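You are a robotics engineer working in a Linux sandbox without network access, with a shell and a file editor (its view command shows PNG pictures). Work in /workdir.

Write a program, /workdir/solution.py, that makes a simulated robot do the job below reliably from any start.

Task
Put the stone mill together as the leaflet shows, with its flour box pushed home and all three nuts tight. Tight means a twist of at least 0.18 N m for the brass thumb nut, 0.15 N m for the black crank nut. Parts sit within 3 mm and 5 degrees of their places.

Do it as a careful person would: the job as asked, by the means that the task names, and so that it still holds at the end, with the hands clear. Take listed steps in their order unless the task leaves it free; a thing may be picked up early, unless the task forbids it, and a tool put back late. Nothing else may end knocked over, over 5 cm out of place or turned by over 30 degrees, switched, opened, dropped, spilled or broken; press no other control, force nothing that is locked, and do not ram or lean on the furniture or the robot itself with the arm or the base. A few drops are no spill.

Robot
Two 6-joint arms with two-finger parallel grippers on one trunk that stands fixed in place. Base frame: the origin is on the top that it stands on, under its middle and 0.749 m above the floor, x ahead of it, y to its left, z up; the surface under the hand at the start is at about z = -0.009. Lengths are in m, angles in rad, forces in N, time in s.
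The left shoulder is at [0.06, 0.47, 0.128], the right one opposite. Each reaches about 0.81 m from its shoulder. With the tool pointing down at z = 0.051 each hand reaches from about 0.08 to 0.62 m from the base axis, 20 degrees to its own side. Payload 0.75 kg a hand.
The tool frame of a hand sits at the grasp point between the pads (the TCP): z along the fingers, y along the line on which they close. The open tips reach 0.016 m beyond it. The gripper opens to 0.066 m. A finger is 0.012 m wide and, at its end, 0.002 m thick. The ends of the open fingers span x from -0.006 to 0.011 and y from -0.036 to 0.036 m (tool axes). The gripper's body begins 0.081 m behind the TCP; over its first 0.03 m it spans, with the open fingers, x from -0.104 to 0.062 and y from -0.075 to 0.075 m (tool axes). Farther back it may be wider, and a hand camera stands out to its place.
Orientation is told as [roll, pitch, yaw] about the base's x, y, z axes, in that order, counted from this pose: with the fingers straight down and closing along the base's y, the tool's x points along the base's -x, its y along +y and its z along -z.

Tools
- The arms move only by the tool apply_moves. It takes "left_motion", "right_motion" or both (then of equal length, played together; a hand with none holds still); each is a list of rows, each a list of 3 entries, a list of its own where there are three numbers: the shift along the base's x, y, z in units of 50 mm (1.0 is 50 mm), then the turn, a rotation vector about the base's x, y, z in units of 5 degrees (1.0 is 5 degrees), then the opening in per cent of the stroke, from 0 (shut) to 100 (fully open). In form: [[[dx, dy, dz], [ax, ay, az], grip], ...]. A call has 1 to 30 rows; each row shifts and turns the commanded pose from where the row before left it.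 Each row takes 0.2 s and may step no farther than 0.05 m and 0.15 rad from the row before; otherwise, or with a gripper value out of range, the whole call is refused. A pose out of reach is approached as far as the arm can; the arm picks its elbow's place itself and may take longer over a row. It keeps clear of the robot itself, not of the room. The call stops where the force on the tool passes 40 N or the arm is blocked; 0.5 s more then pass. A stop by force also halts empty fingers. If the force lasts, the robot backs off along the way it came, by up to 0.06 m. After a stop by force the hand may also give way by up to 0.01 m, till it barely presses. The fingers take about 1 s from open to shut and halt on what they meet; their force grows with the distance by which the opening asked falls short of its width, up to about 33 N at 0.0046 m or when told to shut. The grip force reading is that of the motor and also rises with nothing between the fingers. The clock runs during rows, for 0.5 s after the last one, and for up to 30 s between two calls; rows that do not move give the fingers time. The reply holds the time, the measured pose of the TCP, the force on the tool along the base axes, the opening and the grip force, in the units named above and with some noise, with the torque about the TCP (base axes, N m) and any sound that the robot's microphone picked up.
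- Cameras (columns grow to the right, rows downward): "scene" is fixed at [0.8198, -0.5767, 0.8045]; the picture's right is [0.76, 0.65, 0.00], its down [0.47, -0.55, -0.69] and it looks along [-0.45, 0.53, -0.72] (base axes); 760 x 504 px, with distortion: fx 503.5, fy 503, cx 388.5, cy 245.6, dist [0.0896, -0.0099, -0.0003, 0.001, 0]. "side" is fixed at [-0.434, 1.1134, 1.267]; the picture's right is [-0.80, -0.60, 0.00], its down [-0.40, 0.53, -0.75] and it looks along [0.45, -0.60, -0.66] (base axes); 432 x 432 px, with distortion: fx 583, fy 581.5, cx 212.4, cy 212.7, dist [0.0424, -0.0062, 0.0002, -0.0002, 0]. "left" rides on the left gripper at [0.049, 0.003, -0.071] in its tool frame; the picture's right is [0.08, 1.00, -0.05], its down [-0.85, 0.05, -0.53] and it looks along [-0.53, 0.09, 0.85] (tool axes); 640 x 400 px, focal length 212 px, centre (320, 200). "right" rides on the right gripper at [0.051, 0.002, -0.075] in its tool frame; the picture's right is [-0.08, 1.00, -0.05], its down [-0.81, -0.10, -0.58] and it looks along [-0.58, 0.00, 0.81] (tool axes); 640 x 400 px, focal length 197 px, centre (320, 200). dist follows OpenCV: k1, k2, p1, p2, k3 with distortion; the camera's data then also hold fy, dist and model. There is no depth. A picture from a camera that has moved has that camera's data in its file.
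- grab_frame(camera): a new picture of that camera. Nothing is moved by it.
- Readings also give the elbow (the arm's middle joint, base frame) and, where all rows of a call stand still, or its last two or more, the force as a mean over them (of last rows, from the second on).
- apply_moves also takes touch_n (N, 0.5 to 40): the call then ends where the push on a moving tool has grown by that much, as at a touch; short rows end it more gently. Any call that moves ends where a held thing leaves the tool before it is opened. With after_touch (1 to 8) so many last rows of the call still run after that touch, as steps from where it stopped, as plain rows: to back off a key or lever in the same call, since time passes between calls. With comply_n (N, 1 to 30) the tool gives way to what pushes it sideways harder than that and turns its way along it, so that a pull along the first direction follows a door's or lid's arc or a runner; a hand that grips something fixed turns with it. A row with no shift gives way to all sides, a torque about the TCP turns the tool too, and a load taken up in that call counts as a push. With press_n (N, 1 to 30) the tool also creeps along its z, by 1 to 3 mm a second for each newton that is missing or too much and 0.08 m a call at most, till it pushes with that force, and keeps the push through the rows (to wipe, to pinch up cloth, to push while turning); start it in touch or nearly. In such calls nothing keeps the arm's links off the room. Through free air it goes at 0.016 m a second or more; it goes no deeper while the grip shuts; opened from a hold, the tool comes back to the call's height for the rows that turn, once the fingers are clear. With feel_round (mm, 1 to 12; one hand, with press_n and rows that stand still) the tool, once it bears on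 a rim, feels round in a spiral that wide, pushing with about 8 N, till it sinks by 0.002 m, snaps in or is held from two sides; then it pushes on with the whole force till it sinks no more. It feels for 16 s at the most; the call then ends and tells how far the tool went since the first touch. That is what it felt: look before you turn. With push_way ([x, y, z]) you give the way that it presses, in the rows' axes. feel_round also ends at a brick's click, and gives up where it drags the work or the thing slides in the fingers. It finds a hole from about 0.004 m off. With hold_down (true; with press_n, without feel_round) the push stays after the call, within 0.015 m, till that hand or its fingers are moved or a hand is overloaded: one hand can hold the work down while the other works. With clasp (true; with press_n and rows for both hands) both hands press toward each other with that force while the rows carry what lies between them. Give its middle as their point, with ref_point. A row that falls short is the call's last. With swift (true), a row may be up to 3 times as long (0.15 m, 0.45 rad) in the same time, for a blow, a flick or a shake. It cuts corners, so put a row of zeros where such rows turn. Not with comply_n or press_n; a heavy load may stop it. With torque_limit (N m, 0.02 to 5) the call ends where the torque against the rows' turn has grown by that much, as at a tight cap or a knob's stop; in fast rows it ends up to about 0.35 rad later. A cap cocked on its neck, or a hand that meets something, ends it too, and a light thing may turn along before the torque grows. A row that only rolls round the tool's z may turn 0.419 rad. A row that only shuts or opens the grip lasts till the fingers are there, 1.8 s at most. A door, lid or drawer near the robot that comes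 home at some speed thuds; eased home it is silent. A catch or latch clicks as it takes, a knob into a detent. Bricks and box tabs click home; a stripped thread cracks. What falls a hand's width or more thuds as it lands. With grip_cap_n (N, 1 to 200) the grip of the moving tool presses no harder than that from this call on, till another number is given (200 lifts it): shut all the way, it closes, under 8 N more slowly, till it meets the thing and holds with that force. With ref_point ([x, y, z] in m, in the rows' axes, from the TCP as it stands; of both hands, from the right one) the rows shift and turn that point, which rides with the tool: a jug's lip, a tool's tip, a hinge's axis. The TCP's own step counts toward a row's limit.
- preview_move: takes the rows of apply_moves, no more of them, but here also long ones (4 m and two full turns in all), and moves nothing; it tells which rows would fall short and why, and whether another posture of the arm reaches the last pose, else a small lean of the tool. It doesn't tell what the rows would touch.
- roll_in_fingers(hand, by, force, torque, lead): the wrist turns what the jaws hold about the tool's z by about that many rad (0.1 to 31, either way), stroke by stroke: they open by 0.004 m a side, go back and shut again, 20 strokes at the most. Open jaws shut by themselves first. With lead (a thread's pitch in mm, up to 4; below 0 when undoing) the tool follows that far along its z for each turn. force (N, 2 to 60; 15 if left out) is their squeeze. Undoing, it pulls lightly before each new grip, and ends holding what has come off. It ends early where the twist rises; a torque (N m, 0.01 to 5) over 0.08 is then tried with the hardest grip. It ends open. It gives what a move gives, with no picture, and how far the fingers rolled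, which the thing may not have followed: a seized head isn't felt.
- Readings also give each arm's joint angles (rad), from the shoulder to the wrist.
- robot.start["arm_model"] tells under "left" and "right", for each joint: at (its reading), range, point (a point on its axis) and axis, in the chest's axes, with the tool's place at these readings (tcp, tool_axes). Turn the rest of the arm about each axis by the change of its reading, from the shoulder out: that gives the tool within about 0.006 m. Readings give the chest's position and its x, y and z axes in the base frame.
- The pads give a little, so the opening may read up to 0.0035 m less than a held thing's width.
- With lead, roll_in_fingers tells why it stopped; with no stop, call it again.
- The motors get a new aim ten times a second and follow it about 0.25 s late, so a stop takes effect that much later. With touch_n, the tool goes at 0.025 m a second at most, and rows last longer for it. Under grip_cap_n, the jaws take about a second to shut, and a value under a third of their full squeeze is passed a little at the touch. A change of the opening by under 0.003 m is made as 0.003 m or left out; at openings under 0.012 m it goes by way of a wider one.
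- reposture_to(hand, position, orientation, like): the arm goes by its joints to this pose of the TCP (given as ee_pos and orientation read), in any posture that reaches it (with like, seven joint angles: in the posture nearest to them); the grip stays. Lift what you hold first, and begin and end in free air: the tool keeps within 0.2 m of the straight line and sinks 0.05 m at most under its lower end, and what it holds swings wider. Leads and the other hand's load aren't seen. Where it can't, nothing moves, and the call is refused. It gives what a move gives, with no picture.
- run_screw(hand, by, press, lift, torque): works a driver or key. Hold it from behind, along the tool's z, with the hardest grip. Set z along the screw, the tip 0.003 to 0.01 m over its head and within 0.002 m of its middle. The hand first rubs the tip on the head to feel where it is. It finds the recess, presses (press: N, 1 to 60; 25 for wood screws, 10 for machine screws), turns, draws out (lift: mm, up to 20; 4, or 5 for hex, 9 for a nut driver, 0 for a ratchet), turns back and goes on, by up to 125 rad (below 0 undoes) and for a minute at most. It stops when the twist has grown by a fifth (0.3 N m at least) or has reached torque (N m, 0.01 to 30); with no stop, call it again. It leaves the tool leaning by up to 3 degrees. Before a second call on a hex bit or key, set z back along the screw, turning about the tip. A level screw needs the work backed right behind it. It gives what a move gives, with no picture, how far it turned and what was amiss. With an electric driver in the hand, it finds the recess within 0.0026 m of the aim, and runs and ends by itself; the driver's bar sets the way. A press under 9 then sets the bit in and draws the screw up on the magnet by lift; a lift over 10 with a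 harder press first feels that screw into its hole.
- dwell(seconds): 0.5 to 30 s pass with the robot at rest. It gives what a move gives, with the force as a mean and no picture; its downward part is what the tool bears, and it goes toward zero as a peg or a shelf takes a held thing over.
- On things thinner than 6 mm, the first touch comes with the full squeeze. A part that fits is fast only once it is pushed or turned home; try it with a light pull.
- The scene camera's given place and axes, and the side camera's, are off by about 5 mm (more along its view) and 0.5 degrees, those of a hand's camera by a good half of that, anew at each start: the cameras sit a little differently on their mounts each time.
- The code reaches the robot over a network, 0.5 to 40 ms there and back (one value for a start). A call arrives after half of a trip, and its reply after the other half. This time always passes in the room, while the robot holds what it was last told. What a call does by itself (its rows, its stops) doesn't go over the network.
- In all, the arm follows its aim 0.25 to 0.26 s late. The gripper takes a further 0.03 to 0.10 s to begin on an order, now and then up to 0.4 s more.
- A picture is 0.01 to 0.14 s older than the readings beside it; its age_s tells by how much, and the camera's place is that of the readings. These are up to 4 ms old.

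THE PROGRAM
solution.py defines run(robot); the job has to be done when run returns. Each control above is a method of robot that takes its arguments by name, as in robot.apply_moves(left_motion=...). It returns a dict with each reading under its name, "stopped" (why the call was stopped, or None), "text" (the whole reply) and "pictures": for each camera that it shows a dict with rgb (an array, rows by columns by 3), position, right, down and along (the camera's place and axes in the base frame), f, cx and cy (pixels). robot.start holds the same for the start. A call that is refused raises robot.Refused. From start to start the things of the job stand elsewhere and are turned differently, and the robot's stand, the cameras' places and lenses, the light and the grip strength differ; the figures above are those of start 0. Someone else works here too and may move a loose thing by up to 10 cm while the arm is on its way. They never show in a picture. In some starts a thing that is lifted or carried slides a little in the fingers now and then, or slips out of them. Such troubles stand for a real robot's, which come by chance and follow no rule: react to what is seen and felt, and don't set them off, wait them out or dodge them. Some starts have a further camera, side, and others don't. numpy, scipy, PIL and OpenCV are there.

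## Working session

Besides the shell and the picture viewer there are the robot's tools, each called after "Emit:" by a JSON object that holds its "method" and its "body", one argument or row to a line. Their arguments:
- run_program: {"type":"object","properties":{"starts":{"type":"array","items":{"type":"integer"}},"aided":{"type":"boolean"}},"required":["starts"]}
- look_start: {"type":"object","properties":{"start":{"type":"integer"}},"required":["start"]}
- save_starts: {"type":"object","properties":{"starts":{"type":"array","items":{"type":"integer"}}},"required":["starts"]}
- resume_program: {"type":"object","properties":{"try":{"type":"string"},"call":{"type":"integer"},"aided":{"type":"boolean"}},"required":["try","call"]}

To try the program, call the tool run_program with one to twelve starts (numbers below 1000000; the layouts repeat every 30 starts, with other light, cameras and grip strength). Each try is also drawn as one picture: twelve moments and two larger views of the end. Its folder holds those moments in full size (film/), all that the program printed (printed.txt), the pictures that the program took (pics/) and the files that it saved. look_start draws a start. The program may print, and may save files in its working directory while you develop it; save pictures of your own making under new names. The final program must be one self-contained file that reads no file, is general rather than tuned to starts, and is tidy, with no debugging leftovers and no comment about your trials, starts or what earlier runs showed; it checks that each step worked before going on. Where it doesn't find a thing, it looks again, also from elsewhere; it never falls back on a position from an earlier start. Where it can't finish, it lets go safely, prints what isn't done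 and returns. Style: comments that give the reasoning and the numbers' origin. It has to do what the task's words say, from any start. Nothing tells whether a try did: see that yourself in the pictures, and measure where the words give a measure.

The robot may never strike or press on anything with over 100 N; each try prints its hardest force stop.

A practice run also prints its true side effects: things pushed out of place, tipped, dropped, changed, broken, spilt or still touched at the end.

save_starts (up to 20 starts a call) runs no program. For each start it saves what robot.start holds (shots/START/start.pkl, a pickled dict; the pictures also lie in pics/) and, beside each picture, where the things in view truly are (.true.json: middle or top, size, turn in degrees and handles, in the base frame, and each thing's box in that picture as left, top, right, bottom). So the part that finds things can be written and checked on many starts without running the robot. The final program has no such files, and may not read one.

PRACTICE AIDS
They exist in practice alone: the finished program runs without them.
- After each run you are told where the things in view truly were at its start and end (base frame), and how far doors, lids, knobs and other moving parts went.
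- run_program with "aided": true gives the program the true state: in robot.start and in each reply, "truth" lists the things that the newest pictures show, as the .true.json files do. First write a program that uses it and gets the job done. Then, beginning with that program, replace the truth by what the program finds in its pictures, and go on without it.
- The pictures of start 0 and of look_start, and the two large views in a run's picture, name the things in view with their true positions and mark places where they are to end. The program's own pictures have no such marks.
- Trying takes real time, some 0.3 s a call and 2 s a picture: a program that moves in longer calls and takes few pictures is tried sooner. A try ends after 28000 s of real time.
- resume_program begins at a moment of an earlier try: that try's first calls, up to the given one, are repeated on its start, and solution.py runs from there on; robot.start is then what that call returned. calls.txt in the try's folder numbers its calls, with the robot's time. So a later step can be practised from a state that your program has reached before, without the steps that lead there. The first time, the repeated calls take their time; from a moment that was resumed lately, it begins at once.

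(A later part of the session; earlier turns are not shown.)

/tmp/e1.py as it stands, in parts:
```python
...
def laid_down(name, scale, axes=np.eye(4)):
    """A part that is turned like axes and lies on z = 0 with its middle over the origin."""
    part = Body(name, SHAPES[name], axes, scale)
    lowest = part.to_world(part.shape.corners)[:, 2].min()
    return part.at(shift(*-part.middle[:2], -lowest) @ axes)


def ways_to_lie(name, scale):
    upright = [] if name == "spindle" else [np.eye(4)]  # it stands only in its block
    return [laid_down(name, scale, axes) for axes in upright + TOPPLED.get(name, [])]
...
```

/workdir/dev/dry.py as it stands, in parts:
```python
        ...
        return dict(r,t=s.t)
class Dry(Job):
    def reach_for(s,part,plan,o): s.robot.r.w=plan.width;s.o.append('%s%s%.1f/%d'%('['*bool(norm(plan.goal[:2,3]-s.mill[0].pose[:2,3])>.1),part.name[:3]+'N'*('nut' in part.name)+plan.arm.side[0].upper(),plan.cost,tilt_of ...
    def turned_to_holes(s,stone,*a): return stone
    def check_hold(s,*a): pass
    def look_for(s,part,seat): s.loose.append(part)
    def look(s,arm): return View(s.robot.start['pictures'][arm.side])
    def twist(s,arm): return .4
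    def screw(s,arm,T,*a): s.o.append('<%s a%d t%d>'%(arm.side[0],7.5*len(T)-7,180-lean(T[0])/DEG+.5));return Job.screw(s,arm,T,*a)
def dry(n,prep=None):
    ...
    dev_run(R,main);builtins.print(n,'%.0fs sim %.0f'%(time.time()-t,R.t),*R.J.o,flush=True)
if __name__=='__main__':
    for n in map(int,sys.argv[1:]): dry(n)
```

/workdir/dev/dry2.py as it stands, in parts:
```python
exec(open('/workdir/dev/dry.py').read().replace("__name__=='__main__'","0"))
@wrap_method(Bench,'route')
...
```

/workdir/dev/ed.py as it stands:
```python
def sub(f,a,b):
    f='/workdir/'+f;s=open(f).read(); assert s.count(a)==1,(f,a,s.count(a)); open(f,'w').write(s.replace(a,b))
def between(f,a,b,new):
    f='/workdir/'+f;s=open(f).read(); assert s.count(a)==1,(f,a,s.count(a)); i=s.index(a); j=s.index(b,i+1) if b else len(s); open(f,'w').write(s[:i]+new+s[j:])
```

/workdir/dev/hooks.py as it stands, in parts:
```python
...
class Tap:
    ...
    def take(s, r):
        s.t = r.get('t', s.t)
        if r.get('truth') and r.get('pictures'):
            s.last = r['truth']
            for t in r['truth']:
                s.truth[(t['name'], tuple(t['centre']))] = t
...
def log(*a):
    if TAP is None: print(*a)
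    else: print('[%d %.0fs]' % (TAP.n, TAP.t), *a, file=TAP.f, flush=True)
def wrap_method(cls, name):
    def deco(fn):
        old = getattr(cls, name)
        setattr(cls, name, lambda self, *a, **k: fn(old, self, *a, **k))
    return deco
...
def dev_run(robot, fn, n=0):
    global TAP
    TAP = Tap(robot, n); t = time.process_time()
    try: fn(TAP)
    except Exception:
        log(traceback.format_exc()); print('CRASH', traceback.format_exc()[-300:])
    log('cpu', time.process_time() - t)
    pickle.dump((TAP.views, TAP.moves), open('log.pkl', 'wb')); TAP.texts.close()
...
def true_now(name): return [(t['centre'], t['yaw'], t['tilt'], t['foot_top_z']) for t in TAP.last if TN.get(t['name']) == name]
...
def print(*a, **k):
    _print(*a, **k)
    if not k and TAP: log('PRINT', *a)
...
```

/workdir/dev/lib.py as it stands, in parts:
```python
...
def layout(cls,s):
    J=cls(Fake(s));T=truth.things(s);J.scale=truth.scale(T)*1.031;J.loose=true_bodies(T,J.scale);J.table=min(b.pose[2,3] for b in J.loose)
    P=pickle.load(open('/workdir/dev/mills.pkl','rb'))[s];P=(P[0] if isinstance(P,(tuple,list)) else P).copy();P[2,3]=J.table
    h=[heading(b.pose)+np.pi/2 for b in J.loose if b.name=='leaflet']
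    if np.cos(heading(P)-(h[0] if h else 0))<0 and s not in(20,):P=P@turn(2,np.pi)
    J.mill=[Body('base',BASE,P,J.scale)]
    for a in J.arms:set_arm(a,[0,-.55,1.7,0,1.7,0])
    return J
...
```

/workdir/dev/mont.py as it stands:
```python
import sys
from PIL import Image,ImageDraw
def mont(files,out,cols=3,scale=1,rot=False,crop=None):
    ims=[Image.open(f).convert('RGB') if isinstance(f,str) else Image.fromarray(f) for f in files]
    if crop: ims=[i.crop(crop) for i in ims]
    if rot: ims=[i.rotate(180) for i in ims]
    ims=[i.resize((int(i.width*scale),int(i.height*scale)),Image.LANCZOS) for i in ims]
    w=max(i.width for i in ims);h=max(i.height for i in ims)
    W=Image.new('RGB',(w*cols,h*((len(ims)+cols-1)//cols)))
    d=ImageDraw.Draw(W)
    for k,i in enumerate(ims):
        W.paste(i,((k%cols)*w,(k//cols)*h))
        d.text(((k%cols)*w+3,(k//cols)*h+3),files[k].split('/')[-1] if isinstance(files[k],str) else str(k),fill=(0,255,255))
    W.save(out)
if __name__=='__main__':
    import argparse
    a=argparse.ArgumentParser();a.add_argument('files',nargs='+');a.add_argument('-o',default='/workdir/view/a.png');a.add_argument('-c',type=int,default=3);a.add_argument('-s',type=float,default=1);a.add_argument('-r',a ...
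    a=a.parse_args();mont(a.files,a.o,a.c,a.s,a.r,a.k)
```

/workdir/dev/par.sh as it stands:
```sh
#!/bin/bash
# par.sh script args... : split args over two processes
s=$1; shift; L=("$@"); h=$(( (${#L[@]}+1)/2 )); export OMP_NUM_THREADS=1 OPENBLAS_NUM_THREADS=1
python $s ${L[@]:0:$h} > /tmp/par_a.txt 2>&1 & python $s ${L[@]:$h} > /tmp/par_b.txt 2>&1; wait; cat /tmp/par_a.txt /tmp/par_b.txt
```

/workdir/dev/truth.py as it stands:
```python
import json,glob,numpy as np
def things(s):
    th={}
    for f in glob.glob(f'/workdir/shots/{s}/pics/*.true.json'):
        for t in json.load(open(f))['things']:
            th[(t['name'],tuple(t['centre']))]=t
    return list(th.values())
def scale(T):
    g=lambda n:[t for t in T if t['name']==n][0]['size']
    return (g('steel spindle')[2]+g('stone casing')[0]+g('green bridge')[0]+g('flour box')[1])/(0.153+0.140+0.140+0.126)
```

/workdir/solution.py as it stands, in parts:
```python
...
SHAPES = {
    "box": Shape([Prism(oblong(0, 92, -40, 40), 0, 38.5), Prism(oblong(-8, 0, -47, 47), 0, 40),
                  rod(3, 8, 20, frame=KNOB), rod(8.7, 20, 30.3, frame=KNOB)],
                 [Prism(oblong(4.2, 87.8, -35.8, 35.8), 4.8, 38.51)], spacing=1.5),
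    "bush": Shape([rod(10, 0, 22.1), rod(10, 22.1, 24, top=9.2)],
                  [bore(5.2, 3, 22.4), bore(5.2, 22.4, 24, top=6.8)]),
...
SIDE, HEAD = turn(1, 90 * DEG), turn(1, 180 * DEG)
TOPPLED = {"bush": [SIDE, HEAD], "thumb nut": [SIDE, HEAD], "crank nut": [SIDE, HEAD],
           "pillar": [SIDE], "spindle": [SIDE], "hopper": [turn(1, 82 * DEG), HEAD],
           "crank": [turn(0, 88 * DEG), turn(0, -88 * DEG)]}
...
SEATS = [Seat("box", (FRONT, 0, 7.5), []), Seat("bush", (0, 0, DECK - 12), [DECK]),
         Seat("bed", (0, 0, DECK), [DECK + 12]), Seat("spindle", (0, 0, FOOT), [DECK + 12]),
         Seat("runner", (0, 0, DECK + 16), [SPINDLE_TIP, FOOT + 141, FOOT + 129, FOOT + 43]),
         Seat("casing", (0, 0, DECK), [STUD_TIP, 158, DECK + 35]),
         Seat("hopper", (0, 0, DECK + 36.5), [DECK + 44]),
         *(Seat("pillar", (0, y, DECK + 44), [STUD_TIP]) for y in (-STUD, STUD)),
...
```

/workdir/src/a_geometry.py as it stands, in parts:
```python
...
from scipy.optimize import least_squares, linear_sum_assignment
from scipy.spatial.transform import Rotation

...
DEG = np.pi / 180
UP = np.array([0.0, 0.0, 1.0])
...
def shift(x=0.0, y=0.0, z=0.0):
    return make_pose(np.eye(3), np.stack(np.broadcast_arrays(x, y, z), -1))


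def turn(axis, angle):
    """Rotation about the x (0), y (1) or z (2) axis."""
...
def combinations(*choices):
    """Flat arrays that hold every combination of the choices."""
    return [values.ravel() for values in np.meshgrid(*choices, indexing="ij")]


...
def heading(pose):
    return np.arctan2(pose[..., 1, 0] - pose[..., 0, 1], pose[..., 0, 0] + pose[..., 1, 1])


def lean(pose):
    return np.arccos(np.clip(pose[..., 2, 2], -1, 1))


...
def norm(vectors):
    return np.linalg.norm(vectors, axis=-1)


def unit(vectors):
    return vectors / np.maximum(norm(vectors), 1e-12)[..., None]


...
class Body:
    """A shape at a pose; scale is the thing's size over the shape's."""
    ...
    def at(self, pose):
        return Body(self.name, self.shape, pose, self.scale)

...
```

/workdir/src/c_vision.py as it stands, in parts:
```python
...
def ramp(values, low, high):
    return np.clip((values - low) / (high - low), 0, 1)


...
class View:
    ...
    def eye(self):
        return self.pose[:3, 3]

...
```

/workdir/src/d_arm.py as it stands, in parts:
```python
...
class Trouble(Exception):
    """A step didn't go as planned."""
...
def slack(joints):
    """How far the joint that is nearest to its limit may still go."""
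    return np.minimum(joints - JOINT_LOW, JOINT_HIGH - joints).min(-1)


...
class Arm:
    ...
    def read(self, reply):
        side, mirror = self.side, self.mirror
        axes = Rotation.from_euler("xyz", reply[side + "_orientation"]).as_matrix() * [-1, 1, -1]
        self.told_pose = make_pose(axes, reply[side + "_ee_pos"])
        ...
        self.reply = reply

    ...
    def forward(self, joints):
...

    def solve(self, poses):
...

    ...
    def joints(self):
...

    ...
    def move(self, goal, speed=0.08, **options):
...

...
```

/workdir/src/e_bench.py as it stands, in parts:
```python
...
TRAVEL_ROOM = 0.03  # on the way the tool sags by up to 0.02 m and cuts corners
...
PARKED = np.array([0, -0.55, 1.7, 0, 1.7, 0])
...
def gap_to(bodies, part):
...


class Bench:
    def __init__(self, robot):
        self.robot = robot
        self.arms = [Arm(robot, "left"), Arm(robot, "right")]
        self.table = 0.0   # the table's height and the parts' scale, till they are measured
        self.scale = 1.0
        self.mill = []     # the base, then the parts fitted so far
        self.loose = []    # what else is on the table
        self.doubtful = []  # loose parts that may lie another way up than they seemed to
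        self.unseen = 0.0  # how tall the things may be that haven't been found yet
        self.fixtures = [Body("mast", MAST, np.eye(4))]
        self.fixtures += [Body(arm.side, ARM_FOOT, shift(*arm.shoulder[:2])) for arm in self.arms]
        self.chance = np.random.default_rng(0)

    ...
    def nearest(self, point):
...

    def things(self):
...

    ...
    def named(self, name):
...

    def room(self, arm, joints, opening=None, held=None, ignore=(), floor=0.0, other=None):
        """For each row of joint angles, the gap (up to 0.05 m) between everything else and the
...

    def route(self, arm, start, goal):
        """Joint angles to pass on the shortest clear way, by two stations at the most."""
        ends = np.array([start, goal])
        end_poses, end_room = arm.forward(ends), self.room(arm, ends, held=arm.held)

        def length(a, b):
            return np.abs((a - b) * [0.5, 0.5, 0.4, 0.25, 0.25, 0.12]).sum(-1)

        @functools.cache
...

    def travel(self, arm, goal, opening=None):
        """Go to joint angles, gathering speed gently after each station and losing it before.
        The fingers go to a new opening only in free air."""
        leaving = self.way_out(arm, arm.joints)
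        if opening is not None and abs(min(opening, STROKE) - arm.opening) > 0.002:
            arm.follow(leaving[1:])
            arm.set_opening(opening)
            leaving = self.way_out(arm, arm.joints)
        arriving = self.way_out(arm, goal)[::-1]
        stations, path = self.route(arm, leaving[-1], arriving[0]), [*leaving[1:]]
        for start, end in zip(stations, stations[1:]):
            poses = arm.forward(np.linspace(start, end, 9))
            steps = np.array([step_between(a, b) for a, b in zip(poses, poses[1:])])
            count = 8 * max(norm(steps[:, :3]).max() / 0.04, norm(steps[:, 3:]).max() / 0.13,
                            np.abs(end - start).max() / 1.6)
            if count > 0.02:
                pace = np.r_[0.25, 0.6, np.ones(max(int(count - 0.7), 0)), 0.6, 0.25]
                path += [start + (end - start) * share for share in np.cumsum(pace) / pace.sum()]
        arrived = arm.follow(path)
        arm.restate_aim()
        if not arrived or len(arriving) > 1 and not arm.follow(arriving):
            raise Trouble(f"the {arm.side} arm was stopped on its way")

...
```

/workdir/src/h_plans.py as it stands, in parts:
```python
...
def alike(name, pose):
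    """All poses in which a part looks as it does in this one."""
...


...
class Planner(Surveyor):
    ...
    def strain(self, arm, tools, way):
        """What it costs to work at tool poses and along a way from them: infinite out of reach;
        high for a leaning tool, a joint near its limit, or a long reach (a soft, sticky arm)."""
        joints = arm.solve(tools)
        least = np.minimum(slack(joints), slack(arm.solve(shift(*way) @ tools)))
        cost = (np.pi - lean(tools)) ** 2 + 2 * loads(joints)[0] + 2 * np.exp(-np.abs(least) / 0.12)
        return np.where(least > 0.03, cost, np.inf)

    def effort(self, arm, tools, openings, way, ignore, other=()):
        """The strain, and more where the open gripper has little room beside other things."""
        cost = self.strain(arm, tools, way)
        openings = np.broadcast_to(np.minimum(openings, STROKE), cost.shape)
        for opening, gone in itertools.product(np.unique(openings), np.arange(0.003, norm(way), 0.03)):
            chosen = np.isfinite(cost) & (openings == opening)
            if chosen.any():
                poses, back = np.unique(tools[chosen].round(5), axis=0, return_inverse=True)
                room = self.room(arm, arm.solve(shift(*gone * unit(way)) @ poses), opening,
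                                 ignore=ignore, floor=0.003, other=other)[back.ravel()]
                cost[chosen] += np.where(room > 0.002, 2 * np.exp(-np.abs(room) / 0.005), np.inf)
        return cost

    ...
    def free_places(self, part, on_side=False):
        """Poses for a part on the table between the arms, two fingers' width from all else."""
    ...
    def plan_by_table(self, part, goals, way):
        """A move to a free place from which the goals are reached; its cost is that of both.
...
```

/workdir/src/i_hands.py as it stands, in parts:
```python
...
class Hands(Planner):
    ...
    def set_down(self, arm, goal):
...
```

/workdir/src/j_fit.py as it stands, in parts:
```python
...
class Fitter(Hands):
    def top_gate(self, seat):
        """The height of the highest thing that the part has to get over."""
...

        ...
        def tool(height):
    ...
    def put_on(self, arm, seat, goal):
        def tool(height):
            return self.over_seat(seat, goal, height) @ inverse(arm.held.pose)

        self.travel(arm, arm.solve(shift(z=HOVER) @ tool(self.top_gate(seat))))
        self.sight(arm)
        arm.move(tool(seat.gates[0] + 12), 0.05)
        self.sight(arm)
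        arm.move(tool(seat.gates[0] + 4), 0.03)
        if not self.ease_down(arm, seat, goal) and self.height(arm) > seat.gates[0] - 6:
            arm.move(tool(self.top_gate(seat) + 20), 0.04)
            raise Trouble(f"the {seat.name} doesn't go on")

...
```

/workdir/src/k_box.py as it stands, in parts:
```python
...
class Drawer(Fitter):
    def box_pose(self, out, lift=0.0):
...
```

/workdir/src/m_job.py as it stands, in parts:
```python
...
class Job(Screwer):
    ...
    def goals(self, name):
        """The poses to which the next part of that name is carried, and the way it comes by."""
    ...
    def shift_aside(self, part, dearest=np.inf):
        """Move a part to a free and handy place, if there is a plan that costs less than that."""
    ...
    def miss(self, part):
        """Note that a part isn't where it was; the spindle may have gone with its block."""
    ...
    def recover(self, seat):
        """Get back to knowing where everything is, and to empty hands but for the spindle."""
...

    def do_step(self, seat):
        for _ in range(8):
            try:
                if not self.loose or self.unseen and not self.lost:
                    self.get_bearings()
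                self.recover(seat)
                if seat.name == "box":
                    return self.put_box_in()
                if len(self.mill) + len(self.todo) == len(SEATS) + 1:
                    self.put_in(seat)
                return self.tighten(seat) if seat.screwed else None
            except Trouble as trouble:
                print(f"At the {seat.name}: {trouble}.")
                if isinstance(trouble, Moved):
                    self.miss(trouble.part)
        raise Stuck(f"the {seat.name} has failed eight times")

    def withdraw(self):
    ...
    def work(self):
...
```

```bash
cd /workdir/dev && python - <<'E'
from ed import *
between('src/e_bench.py','''    def route(self''','''    def travel(self''','''    def stations_near(self, arm, end, count):
        """Joint angles to pass: over an end, toward the shoulder, folded up, and some at random."""
        pose = arm.forward(end)
        inward = unit((arm.shoulder - pose[:3, 3]) * [1, 1, 0])
        rise, back = combinations([0.03, 0.07, 0.13, 0.2, 0.28, 0.36], [0, 0.08, 0.2])
        steps = [*(rise[:, None] * UP + back[:, None] * inward), -0.06 * pose[:3, 2],
                 *self.chance.normal([0, 0, 0.1], 0.08, (count, 3))]
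        folded = np.r_[end[0], PARKED[1:5], end[5]]
        folding = np.linspace(end, folded, count) + self.chance.normal(0, 0.15, (count, 6))
        stations = np.vstack([arm.solve(shift(*np.transpose(steps)) @ pose), folded, folding,
                              end - np.outer([0.1, 0.25, 0.5], np.eye(6)[1])])
        return stations[(slack(stations) > 0) & (self.room(arm, stations, held=arm.held) > 0.012)]

    def route(self, arm, ends, wanted, count):
        """Joint angles to pass on the shortest way with the wanted room; None if none is found."""
        def length(a, b):
            return np.abs((a - b) * [0.5, 0.5, 0.4, 0.25, 0.25, 0.12]).sum(-1)

        @functools.cache
        def clear(i, j):
            way = np.linspace(stations[i], stations[j], 2 + int(length(*stations[[i, j]]) / 0.025))
            # Where an end is cramped, the way has to gain room as it leaves that end.
            needed = np.min(end_room - 0.002 + 100 * wanted ** 2 * length(way[:, None], ends), 1)
            return np.all(self.room(arm, way, held=arm.held) > np.minimum(needed, wanted))

        end_room = self.room(arm, ends, held=arm.held)
        stations = np.vstack([ends, *(self.stations_near(arm, end, count) for end in ends)])
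        legs = length(stations[:, None], stations) + 0.15  # each stop takes time
        for _ in range(25 * count):
            before, way = dijkstra(legs, indices=1, return_predecessors=True)[1], [0]
            while before[way[-1]] >= 0:
                way.append(before[way[-1]])
            blocked = [(i, j) for i, j in zip(way, way[1:]) if not clear(i, j)]
            if not blocked:
                return stations[way] if len(way) > 1 else None
            for i, j in blocked:
                legs[i, j] = legs[j, i] = np.inf

''')
between('src/e_bench.py','''        stations, path = self.route(''','''        for start, end in zip(stations''','''        for wanted, count, speed in ((TRAVEL_ROOM, 10, 1.0), (0.016, 30, 0.4)):
            stations = self.route(arm, np.array([leaving[-1], arriving[0]]), wanted, count)
            if stations is not None:
                break
        else:
            self.shunned.append((arm, goal))
            raise Trouble(f"there is no clear way for the {arm.side} arm")
        path = [*leaving[1:]]
''')
sub('src/e_bench.py','count = 8 * max(','count = 8 / speed * max(')
sub('src/e_bench.py','''            raise Trouble(f"the {arm.side} arm was stopped''','''            self.shunned.append((arm, goal))
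            raise Trouble(f"the {arm.side} arm was stopped''')
sub('src/e_bench.py','''        self.unseen = 0.0 ''','''        self.shunned = []  # arms with joint angles that have given trouble in this step
        self.unseen = 0.0 ''')
sub('src/a_geometry.py','from scipy.spatial.tr','from scipy.sparse.csgraph import dijkstra\nfrom scipy.spatial.tr')
sub('src/h_plans.py','''        return np.where(least > 0.03, cost, np.inf)''','''        for bad in (bad for side, bad in self.shunned if side is arm):
            cost += 2 * np.exp(-norm((joints - bad) * [2, 2, 2, 2, 2, 1]) ** 2)
        return np.where(least > 0.03, cost, np.inf)''')
sub('src/h_plans.py','''                cost[chosen] += np.where(room > 0.002, 2 * np.exp(-np.abs(room) / 0.005), np.inf)''','''                spread = 0.005 if gone < 0.01 else 0.008
                cost[chosen] += np.where(room > 0.002, 2 * np.exp(-np.abs(room) / spread), np.inf)''')
sub('src/h_plans.py','''        for bad in (bad''','''        cost += 2 * (joints[..., 0] * arm.mirror > 1.3) * (tools[..., 1, 3] * arm.mirror > -0.05)  # past the mast
        for bad in (bad''')
sub('src/j_fit.py','''            arm.move(tool(self.top_gate(seat) + 20), 0.04)
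''','''            self.shunned.append((arm, arm.joints))
            arm.move(tool(self.top_gate(seat) + 20), 0.04)
''')
sub('src/m_job.py','''    def do_step(self, seat):
''','''    def do_step(self, seat):
        self.shunned = []
''')
sub('dev/dry.py','class Dry(Job):\n','''class Dry(Job):
    def route(s,arm,E,w,c):
        t=time.time();r=Job.route(s,arm,E,w,c)
        if r is None or time.time()-t>2: s.o.append('!%s%.0fs'%('none'*(r is None),time.time()-t))
        return r
''')
E
time ./par.sh dry.py 17 29 20 23
```

```text
17 127s sim 1598 [bedL3.6/0 [boxL4.8/50 !none2s !none6s !19s !2s [briR4.9/-10 <l a293 t0> <l a293 t0> !none7s !7s !none13s !22s <l a278 t0>
29 49s sim 1478 !3s [casR4.9/-10 [briR4.4/0 <l a285 t0> [thuNR3.6/-10 <l a293 t0> !none1s <l a285 t0>
20 75s sim 1537 [runL2.7/-10 [busL4.1/-40 !3s !3s !none9s !17s <l a293 t0> <l a285 t0> <r a83 t50>
23 50s sim 1592 [casL3.0/-20 [pilL3.6/-10 [busL4.9/40 !2s !2s bedR4.7/10 !none6s <r a135 t30> <l a293 t0> <l a293 t0>
real	2m57.977s
user	4m56.887s
sys	0m4.996s
```

```bash
cd /workdir/dev && grep -h "REACH" /tmp/dry/17/out.log /tmp/dry/20/out.log | cut -c1-130 | grep "box\|crank\|pillar"; python - <<'E'
from lib import *
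for n in range(30):
    J=layout(Job,n);b=Body('box',SHAPES['box'],J.box_pose(110,6),J.scale)
    o=[(t.name,round(1000*min(gap_to([t],b.at(J.box_pose(k,6))) for k in(110,95)))) for t in J.things() if t.name in('mast','left','right','block','leaflet')]
    print(n,round(heading(J.mill[0].pose)/DEG),[x for x in o if x[1]<30],end='; ')
E
```

```text
[18 32s] REACH box left cost 4.8 tilt 50 w 4 [  44.46 -250.52   -6.  ] -> [237.2  439.13  -6.  ]
[40 91s] REACH box left cost 1.6 tilt 0 w 12 [237.2  439.13  -6.  ] -> [179.32 142.82   1.23]
[62 125s] REACH box left cost 1.8 tilt 25 w 17 [179.32 142.82   1.91] -> [202.19 114.17   1.23]
[258 523s] REACH pillar left cost 3.1 tilt -10 w 19 [486. 118.  -6.] -> [189.76  43.16  99.62]
[283 572s] REACH pillar left cost 3.1 tilt -10 w 19 [320. -36.  -6.] -> [274.19 110.55  99.62]
[563 1206s] REACH crank left cost 3.7 tilt 20 w 21 [-105.96  -27.83   -6.  ] -> [231.98  76.85 172.93]
[594 1301s] REACH crank nut left cost 2.3 tilt -10 w 24 [70. 72. -6.] -> [231.98  76.85 184.51]
[16 26s] REACH box right cost 3.3 tilt 30 w 12 [  45.29 -267.54   -9.  ] -> [282.81 101.11  -1.88]
[39 66s] REACH box left cost 2.5 tilt 10 w 17 [282.81 101.11  -1.21] -> [257.16 126.5   -1.88]
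[242 456s] REACH pillar left cost 2.7 tilt 10 w 19 [171. -50.  -9.] -> [261.16 197.38  95.01]
[267 505s] REACH pillar left cost 4.5 tilt -30 w 19 [ -70. -148.   -9.] -> [186.32 121.77  95.01]
[530 1126s] REACH crank left cost 2.0 tilt 0 w 21 [513.28 507.42  -9.  ] -> [223.74 159.57 167.2 ]
[552 1171s] REACH crank nut left cost 1.9 tilt -10 w 24 [393. 492.  -9.] -> [223.74 159.57 178.59]
0 2 []; 1 -2 []; 2 2 []; 3 4 []; 4 3 []; 5 7 []; 6 1 []; 7 4 []; 8 6 []; 9 1 []; 10 5 []; 11 3 []; 12 3 []; 13 2 []; 14 0 []; 15 6 []; 16 -1 []; 17 -51 []; 18 3 []; 19 -4 []; 20 135 []; 21 -1 []; 22 0 []; 23 2 []; 24 7 []; 25 1 []; 26 1 []; 27 -3 []; 28 -6 []; 29 5 []; 
```

```bash
cd /workdir/dev && python - <<'E'
from ed import *
sub('src/h_plans.py','''        cost += 2 * (joints[..., 0] * arm.mirror > 1.3) * (tools[..., 1, 3] * arm.mirror > -0.05)  # past the mast
''','''        past_mast = ramp(tools[..., 1, 3] * arm.mirror, -0.1, 0.1) * (joints[..., 0] * arm.mirror > 1.35)
        cost += 8 * past_mast
''')
sub('src/h_plans.py','or a long reach (a soft, sticky arm)."""','a long reach (a soft, sticky arm),\n        or a reach past the mast between the arms."""')
E
cat > x_job.py <<'E'
LIMIT = 4800
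def lay(J, name, axes, drop=0):
    """dev test of the recovery: put a part down on another face, then lose it"""
    part = J.named(name); F = J.free_places(part, True); F = F[::18]; F = F[np.argsort(norm(np.abs(F[:, :2, 3]) - [.3, .2]) + .3 * norm(F[:, :3, 3] - part.middle))[:1]]
    c = part.at(F[0]).middle
    G = shift(*c[:2], J.table + drop) @ turn(2, np.arange(0, 360, 30) * DEG) @ laid_down(name, J.scale, axes).pose
    G = np.concatenate([alike(name, g)[::2] for g in G])
    global upside_down
    old, upside_down = upside_down, lambda p: lean(axes) > 2.5
    plan = J.plan(part, G, .045 * UP); upside_down = old
    log('LAY', name, plan.cost)
    if plan.arm: J.take(part, plan); J.set_down(plan.arm, plan.goal)
def topple(J, todo):
    for name, steps, drop, fix in todo:
        try:
            for axes in steps: lay(J, name, axes, drop)
            part = J.loose.pop(); J.lost.append(part)
            for _ in range(5):
                try:
                    J.recover(SEATS[0]); part = J.loose[-1]
                    if not fix or lean(part.pose) < .3 or not J.shift_aside(part): break
                except Trouble as t:
                    log('TOPPLE trouble', t); isinstance(t, Moved) and J.miss(t.part)
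            J.look(J.nearest(part.middle)); log('TOPPLED', name, true_now(name))
        except Exception: log('TOPPLE crash', traceback.format_exc())
TEST = {'124': [('bush', [SIDE], .01, 0), ('pillar', [SIDE], .01, 0), ('crank', [TOPPLED['crank'][0]], 0, 1), ('spindle', [SIDE], .005, 0)],
        '129': [('thumb nut', [SIDE, HEAD], 0, 1), ('crank nut', [SIDE], 0, 1), ('hopper', [TOPPLED['hopper'][0]], 0, 1), ('bush', [SIDE, HEAD], 0, 0)]}
@wrap_method(Job, 'do_step')
def _(old, s, seat):
    try: old(s, seat)
    except Exception:
        if not s.loose or s.unseen or s.lost or seat.name != 'box' and not (seat.name == 'thumb nut' and len(s.mill) + len(s.todo) > 15): raise
        log('SKIP', traceback.format_exc()); s.withdraw()
        if seat.name == 'box': s.mill.append(Body('x', SHAPES['bush'], shift(5, 5, 0)))
    if seat.name == 'box': topple(s, TEST.get(os.getcwd()[-3:], []))
def run(robot): dev_run(robot, lambda tap: (log(os.getcwd()), Job(tap).work()))
E
cat > dry3.py <<'E'
exec(open('/workdir/dev/dry.py').read().replace("__name__=='__main__'","0").replace('layout(Job,n)','layout(Job,n%30)'));exec(open('/workdir/dev/x_job.py').read())
def prep(J): del J.todo[4:]; del SEATS[4:]
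S=list(SEATS)
for n in map(int,sys.argv[1:]): SEATS[:]=S;dry(n,prep)
E
time ./par.sh dry3.py 124 129; grep -h "LAY\|TOPP\|REACH\|HOOK\|Error" /tmp/dry/124/out.log /tmp/dry/129/out.log | cut -c1-140
```

```text
124 27s sim 446 [busR2.7/-60 [pilL2.2/-50 [craR8.2/50 [spiR3.5/-60 [busR4.8/30 [bedR4.5/-10
129 24s sim 370 [thuNR2.7/-50 [craNL2.8/-50 [hopR2.9/-31 [busR3.0/-50 [busR9.9/130 [busR6.9/-140 [busL4.5/40
[4 0s] REACH box left cost 1.7 tilt 0 w 13 [241.45 470.05  -1.  ] -> [241.18 110.86   6.9 ]
[24 39s] REACH box left cost 2.0 tilt 10 w 18 [241.18 110.86   7.64] -> [281.16 112.63   6.9 ]
[47 74s] LAY bush 2.6580569788640642
[47 74s] REACH bush right cost 2.7 tilt -60 w 21 [182.  -9.  -1.] -> [ 307.64 -210.     19.53]
[66 113s] TOPPLED bush []
[66 113s] LAY pillar 2.163024736530139
[66 113s] REACH pillar left cost 2.2 tilt -50 w 21 [249. 258.  -1.] -> [248.17 280.    19.53]
[87 150s] TOPPLED pillar []
[87 150s] LAY crank 8.218112519401068
[87 150s] REACH crank right cost 8.2 tilt 50 w 25 [  75.68 -334.48   -1.  ] -> [ 374.23 -293.11   11.62]
[108 190s] TOPPLE crash Traceback (most recent call last):
[108 190s] LAY spindle 3.496356933636759
[108 190s] REACH spindle right cost 3.5 tilt -60 w 10 [456. -48.   3.] -> [ 618.14 -175.      9.48]
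[126 221s] TOPPLED spindle []
[126 221s] REACH bush right cost 4.8 tilt 30 w 21 [ 307.64 -210.     19.53] -> [190. -35.  -1.]
[144 252s] REACH bush left cost 3.4 tilt 0 w 21 [190. -35.  -1.] -> [333.24 114.95  55.34]
[168 297s] REACH bed right cost 4.5 tilt -10 w 61 [ 394. -170.   -1.] -> [190. -35.  -1.]
[186 327s] REACH bed left cost 3.2 tilt 0 w 61 [190. -35.  -1.] -> [333.24 114.95  67.98]
[207 371s] REACH spindle right cost 3.7 tilt 50 w 10 [ 618.14 -175.      9.48] -> [333.24 114.95  58.5 ]
[4 0s] LAY thumb nut 2.6856755615954073
[4 0s] REACH thumb nut right cost 2.7 tilt -50 w 24 [ 203. -229.   -1.] -> [ 302.03 -210.     10.9 ]
[19 33s] LAY thumb nut inf
[19 33s] TOPPLE crash Traceback (most recent call last):
[19 33s] LAY crank nut 2.8233752852392833
[19 33s] REACH crank nut left cost 2.8 tilt -50 w 23 [262. 466.  -1.] -> [225.   236.33  10.71]
[40 70s] TOPPLE crash Traceback (most recent call last):
[40 70s] LAY hopper 2.8827548299470465
[40 70s] REACH hopper right cost 2.9 tilt -31 w 4 [186. 156.  -1.] -> [ 419.95 -175.     32.54]
[60 105s] TOPPLE crash Traceback (most recent call last):
[60 105s] LAY bush 3.04502710796268
[60 105s] REACH bush right cost 3.0 tilt -50 w 19 [269. -50.  -1.] -> [ 306.24 -140.      8.37]
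[76 134s] LAY bush 9.850311588283862
[76 134s] REACH bush right cost 9.9 tilt 130 w 19 [ 306.24 -140.      8.37] -> [ 295.   -140.     21.49]
[94 166s] TOPPLED bush []
[94 166s] REACH bush right cost 6.9 tilt -140 w 19 [ 295.   -140.     21.49] -> [ 114.38 -114.74    8.37]
[111 195s] REACH bush left cost 4.5 tilt 40 w 19 [ 114.38 -114.74    8.37] -> [225. 420.  -1.]
[130 232s] REACH bush left cost 3.0 tilt 10 w 19 [225. 420.  -1.] -> [346.82 147.18  49.13]
[152 273s] REACH bed left cost 2.6 tilt 10 w 54 [243. 338.  -1.] -> [346.82 147.18  60.37]
[175 322s] REACH spindle left cost 2.4 tilt -30 w 9 [414. -52.   3.] -> [346.82 147.18  51.94]
real	0m29.061s
user	0m51.418s
sys	0m2.675s
```

```bash
cd /workdir/dev && grep -h -A14 "TOPPLE crash" /tmp/dry/129/out.log | head -16 | cut -c1-140; cat > t.py <<'E'
from lib import *
J=layout(Job,9)
for name in TOPPLED:
  for m in ways_to_lie(name,J.scale)[name!='spindle':]:
    o=[]
    for x,y,a in((.3,-.21,0),(.45,.3,2),(.2,-.1,4)):
        J.loose=[p:=m.at(shift(x,y,J.table)@turn(2,a)@m.pose)];t=time.time()
        o.append('%.1f/%.1f (%.0fs)'%(J.plan(p,*J.goals(name)).cost,J.plan_by_table(p,*J.goals(name)).cost,time.time()-t))
    print(name,round(lean(m.pose)/DEG),*o)
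E
python t.py
```

```text
[19 33s] TOPPLE crash Traceback (most recent call last):
  File "<string>", line 21, in topple
  File "/workdir/src/m_job.py", line 52, in shift_aside
    plan = self.plan_by_table(part, *self.goals(part.name))
                                     ~~~~~~~~~~^^^^^^^^^^^
  File "/workdir/src/m_job.py", line 40, in goals
    seat = next(seat for seat in self.todo if seat.name == name)
StopIteration

[19 33s] LAY crank nut 2.8233752852392833
[19 33s] REACH crank nut left cost 2.8 tilt -50 w 23 [262. 466.  -1.] -> [225.   236.33  10.71]
[27 0s]   spot crank nut sup 0.70 n 200 [0. 0. 0. 0. 0. 0.] z 0.0 
[28 51s]   settle 1 [ 0. -0. -0. -0.  0.  0.]
[28 51s]   spot crank nut sup 0.70 n 200 [0. 0. 0. 0. 0. 0.] z 0.0 
[29 52s]   settle 1 [ 0.  0.  0. -0.  0. -0.]
--
bush 90 5.9/5.2 (2s) 4.8/4.2 (2s) 6.0/5.1 (2s)
bush 180 inf/7.1 (3s) inf/6.2 (2s) inf/7.1 (4s)
thumb nut 90 3.7/4.3 (1s) 2.8/3.5 (1s) 3.6/4.2 (1s)
thumb nut 180 inf/5.2 (2s) inf/4.3 (2s) inf/5.4 (2s)
crank nut 90 3.8/3.9 (1s) 2.4/3.1 (1s) 3.8/3.8 (1s)
crank nut 180 inf/4.8 (2s) inf/3.8 (2s) inf/5.0 (2s)
pillar 90 4.5/4.5 (1s) 3.5/3.7 (1s) 4.4/4.4 (1s)
spindle 90 4.4/3.8 (1s) 2.9/2.6 (1s) 4.6/3.6 (1s)
hopper 82 4.2/3.3 (3s) 2.3/2.4 (3s) 3.9/3.1 (3s)
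hopper 180 inf/6.9 (14s) inf/6.4 (15s) inf/6.9 (15s)
crank 88 inf/6.7 (4s) 12.3/6.4 (3s) 12.2/7.0 (5s)
crank 88 9.5/6.4 (4s) 8.9/6.1 (4s) 9.7/6.8 (4s)
```

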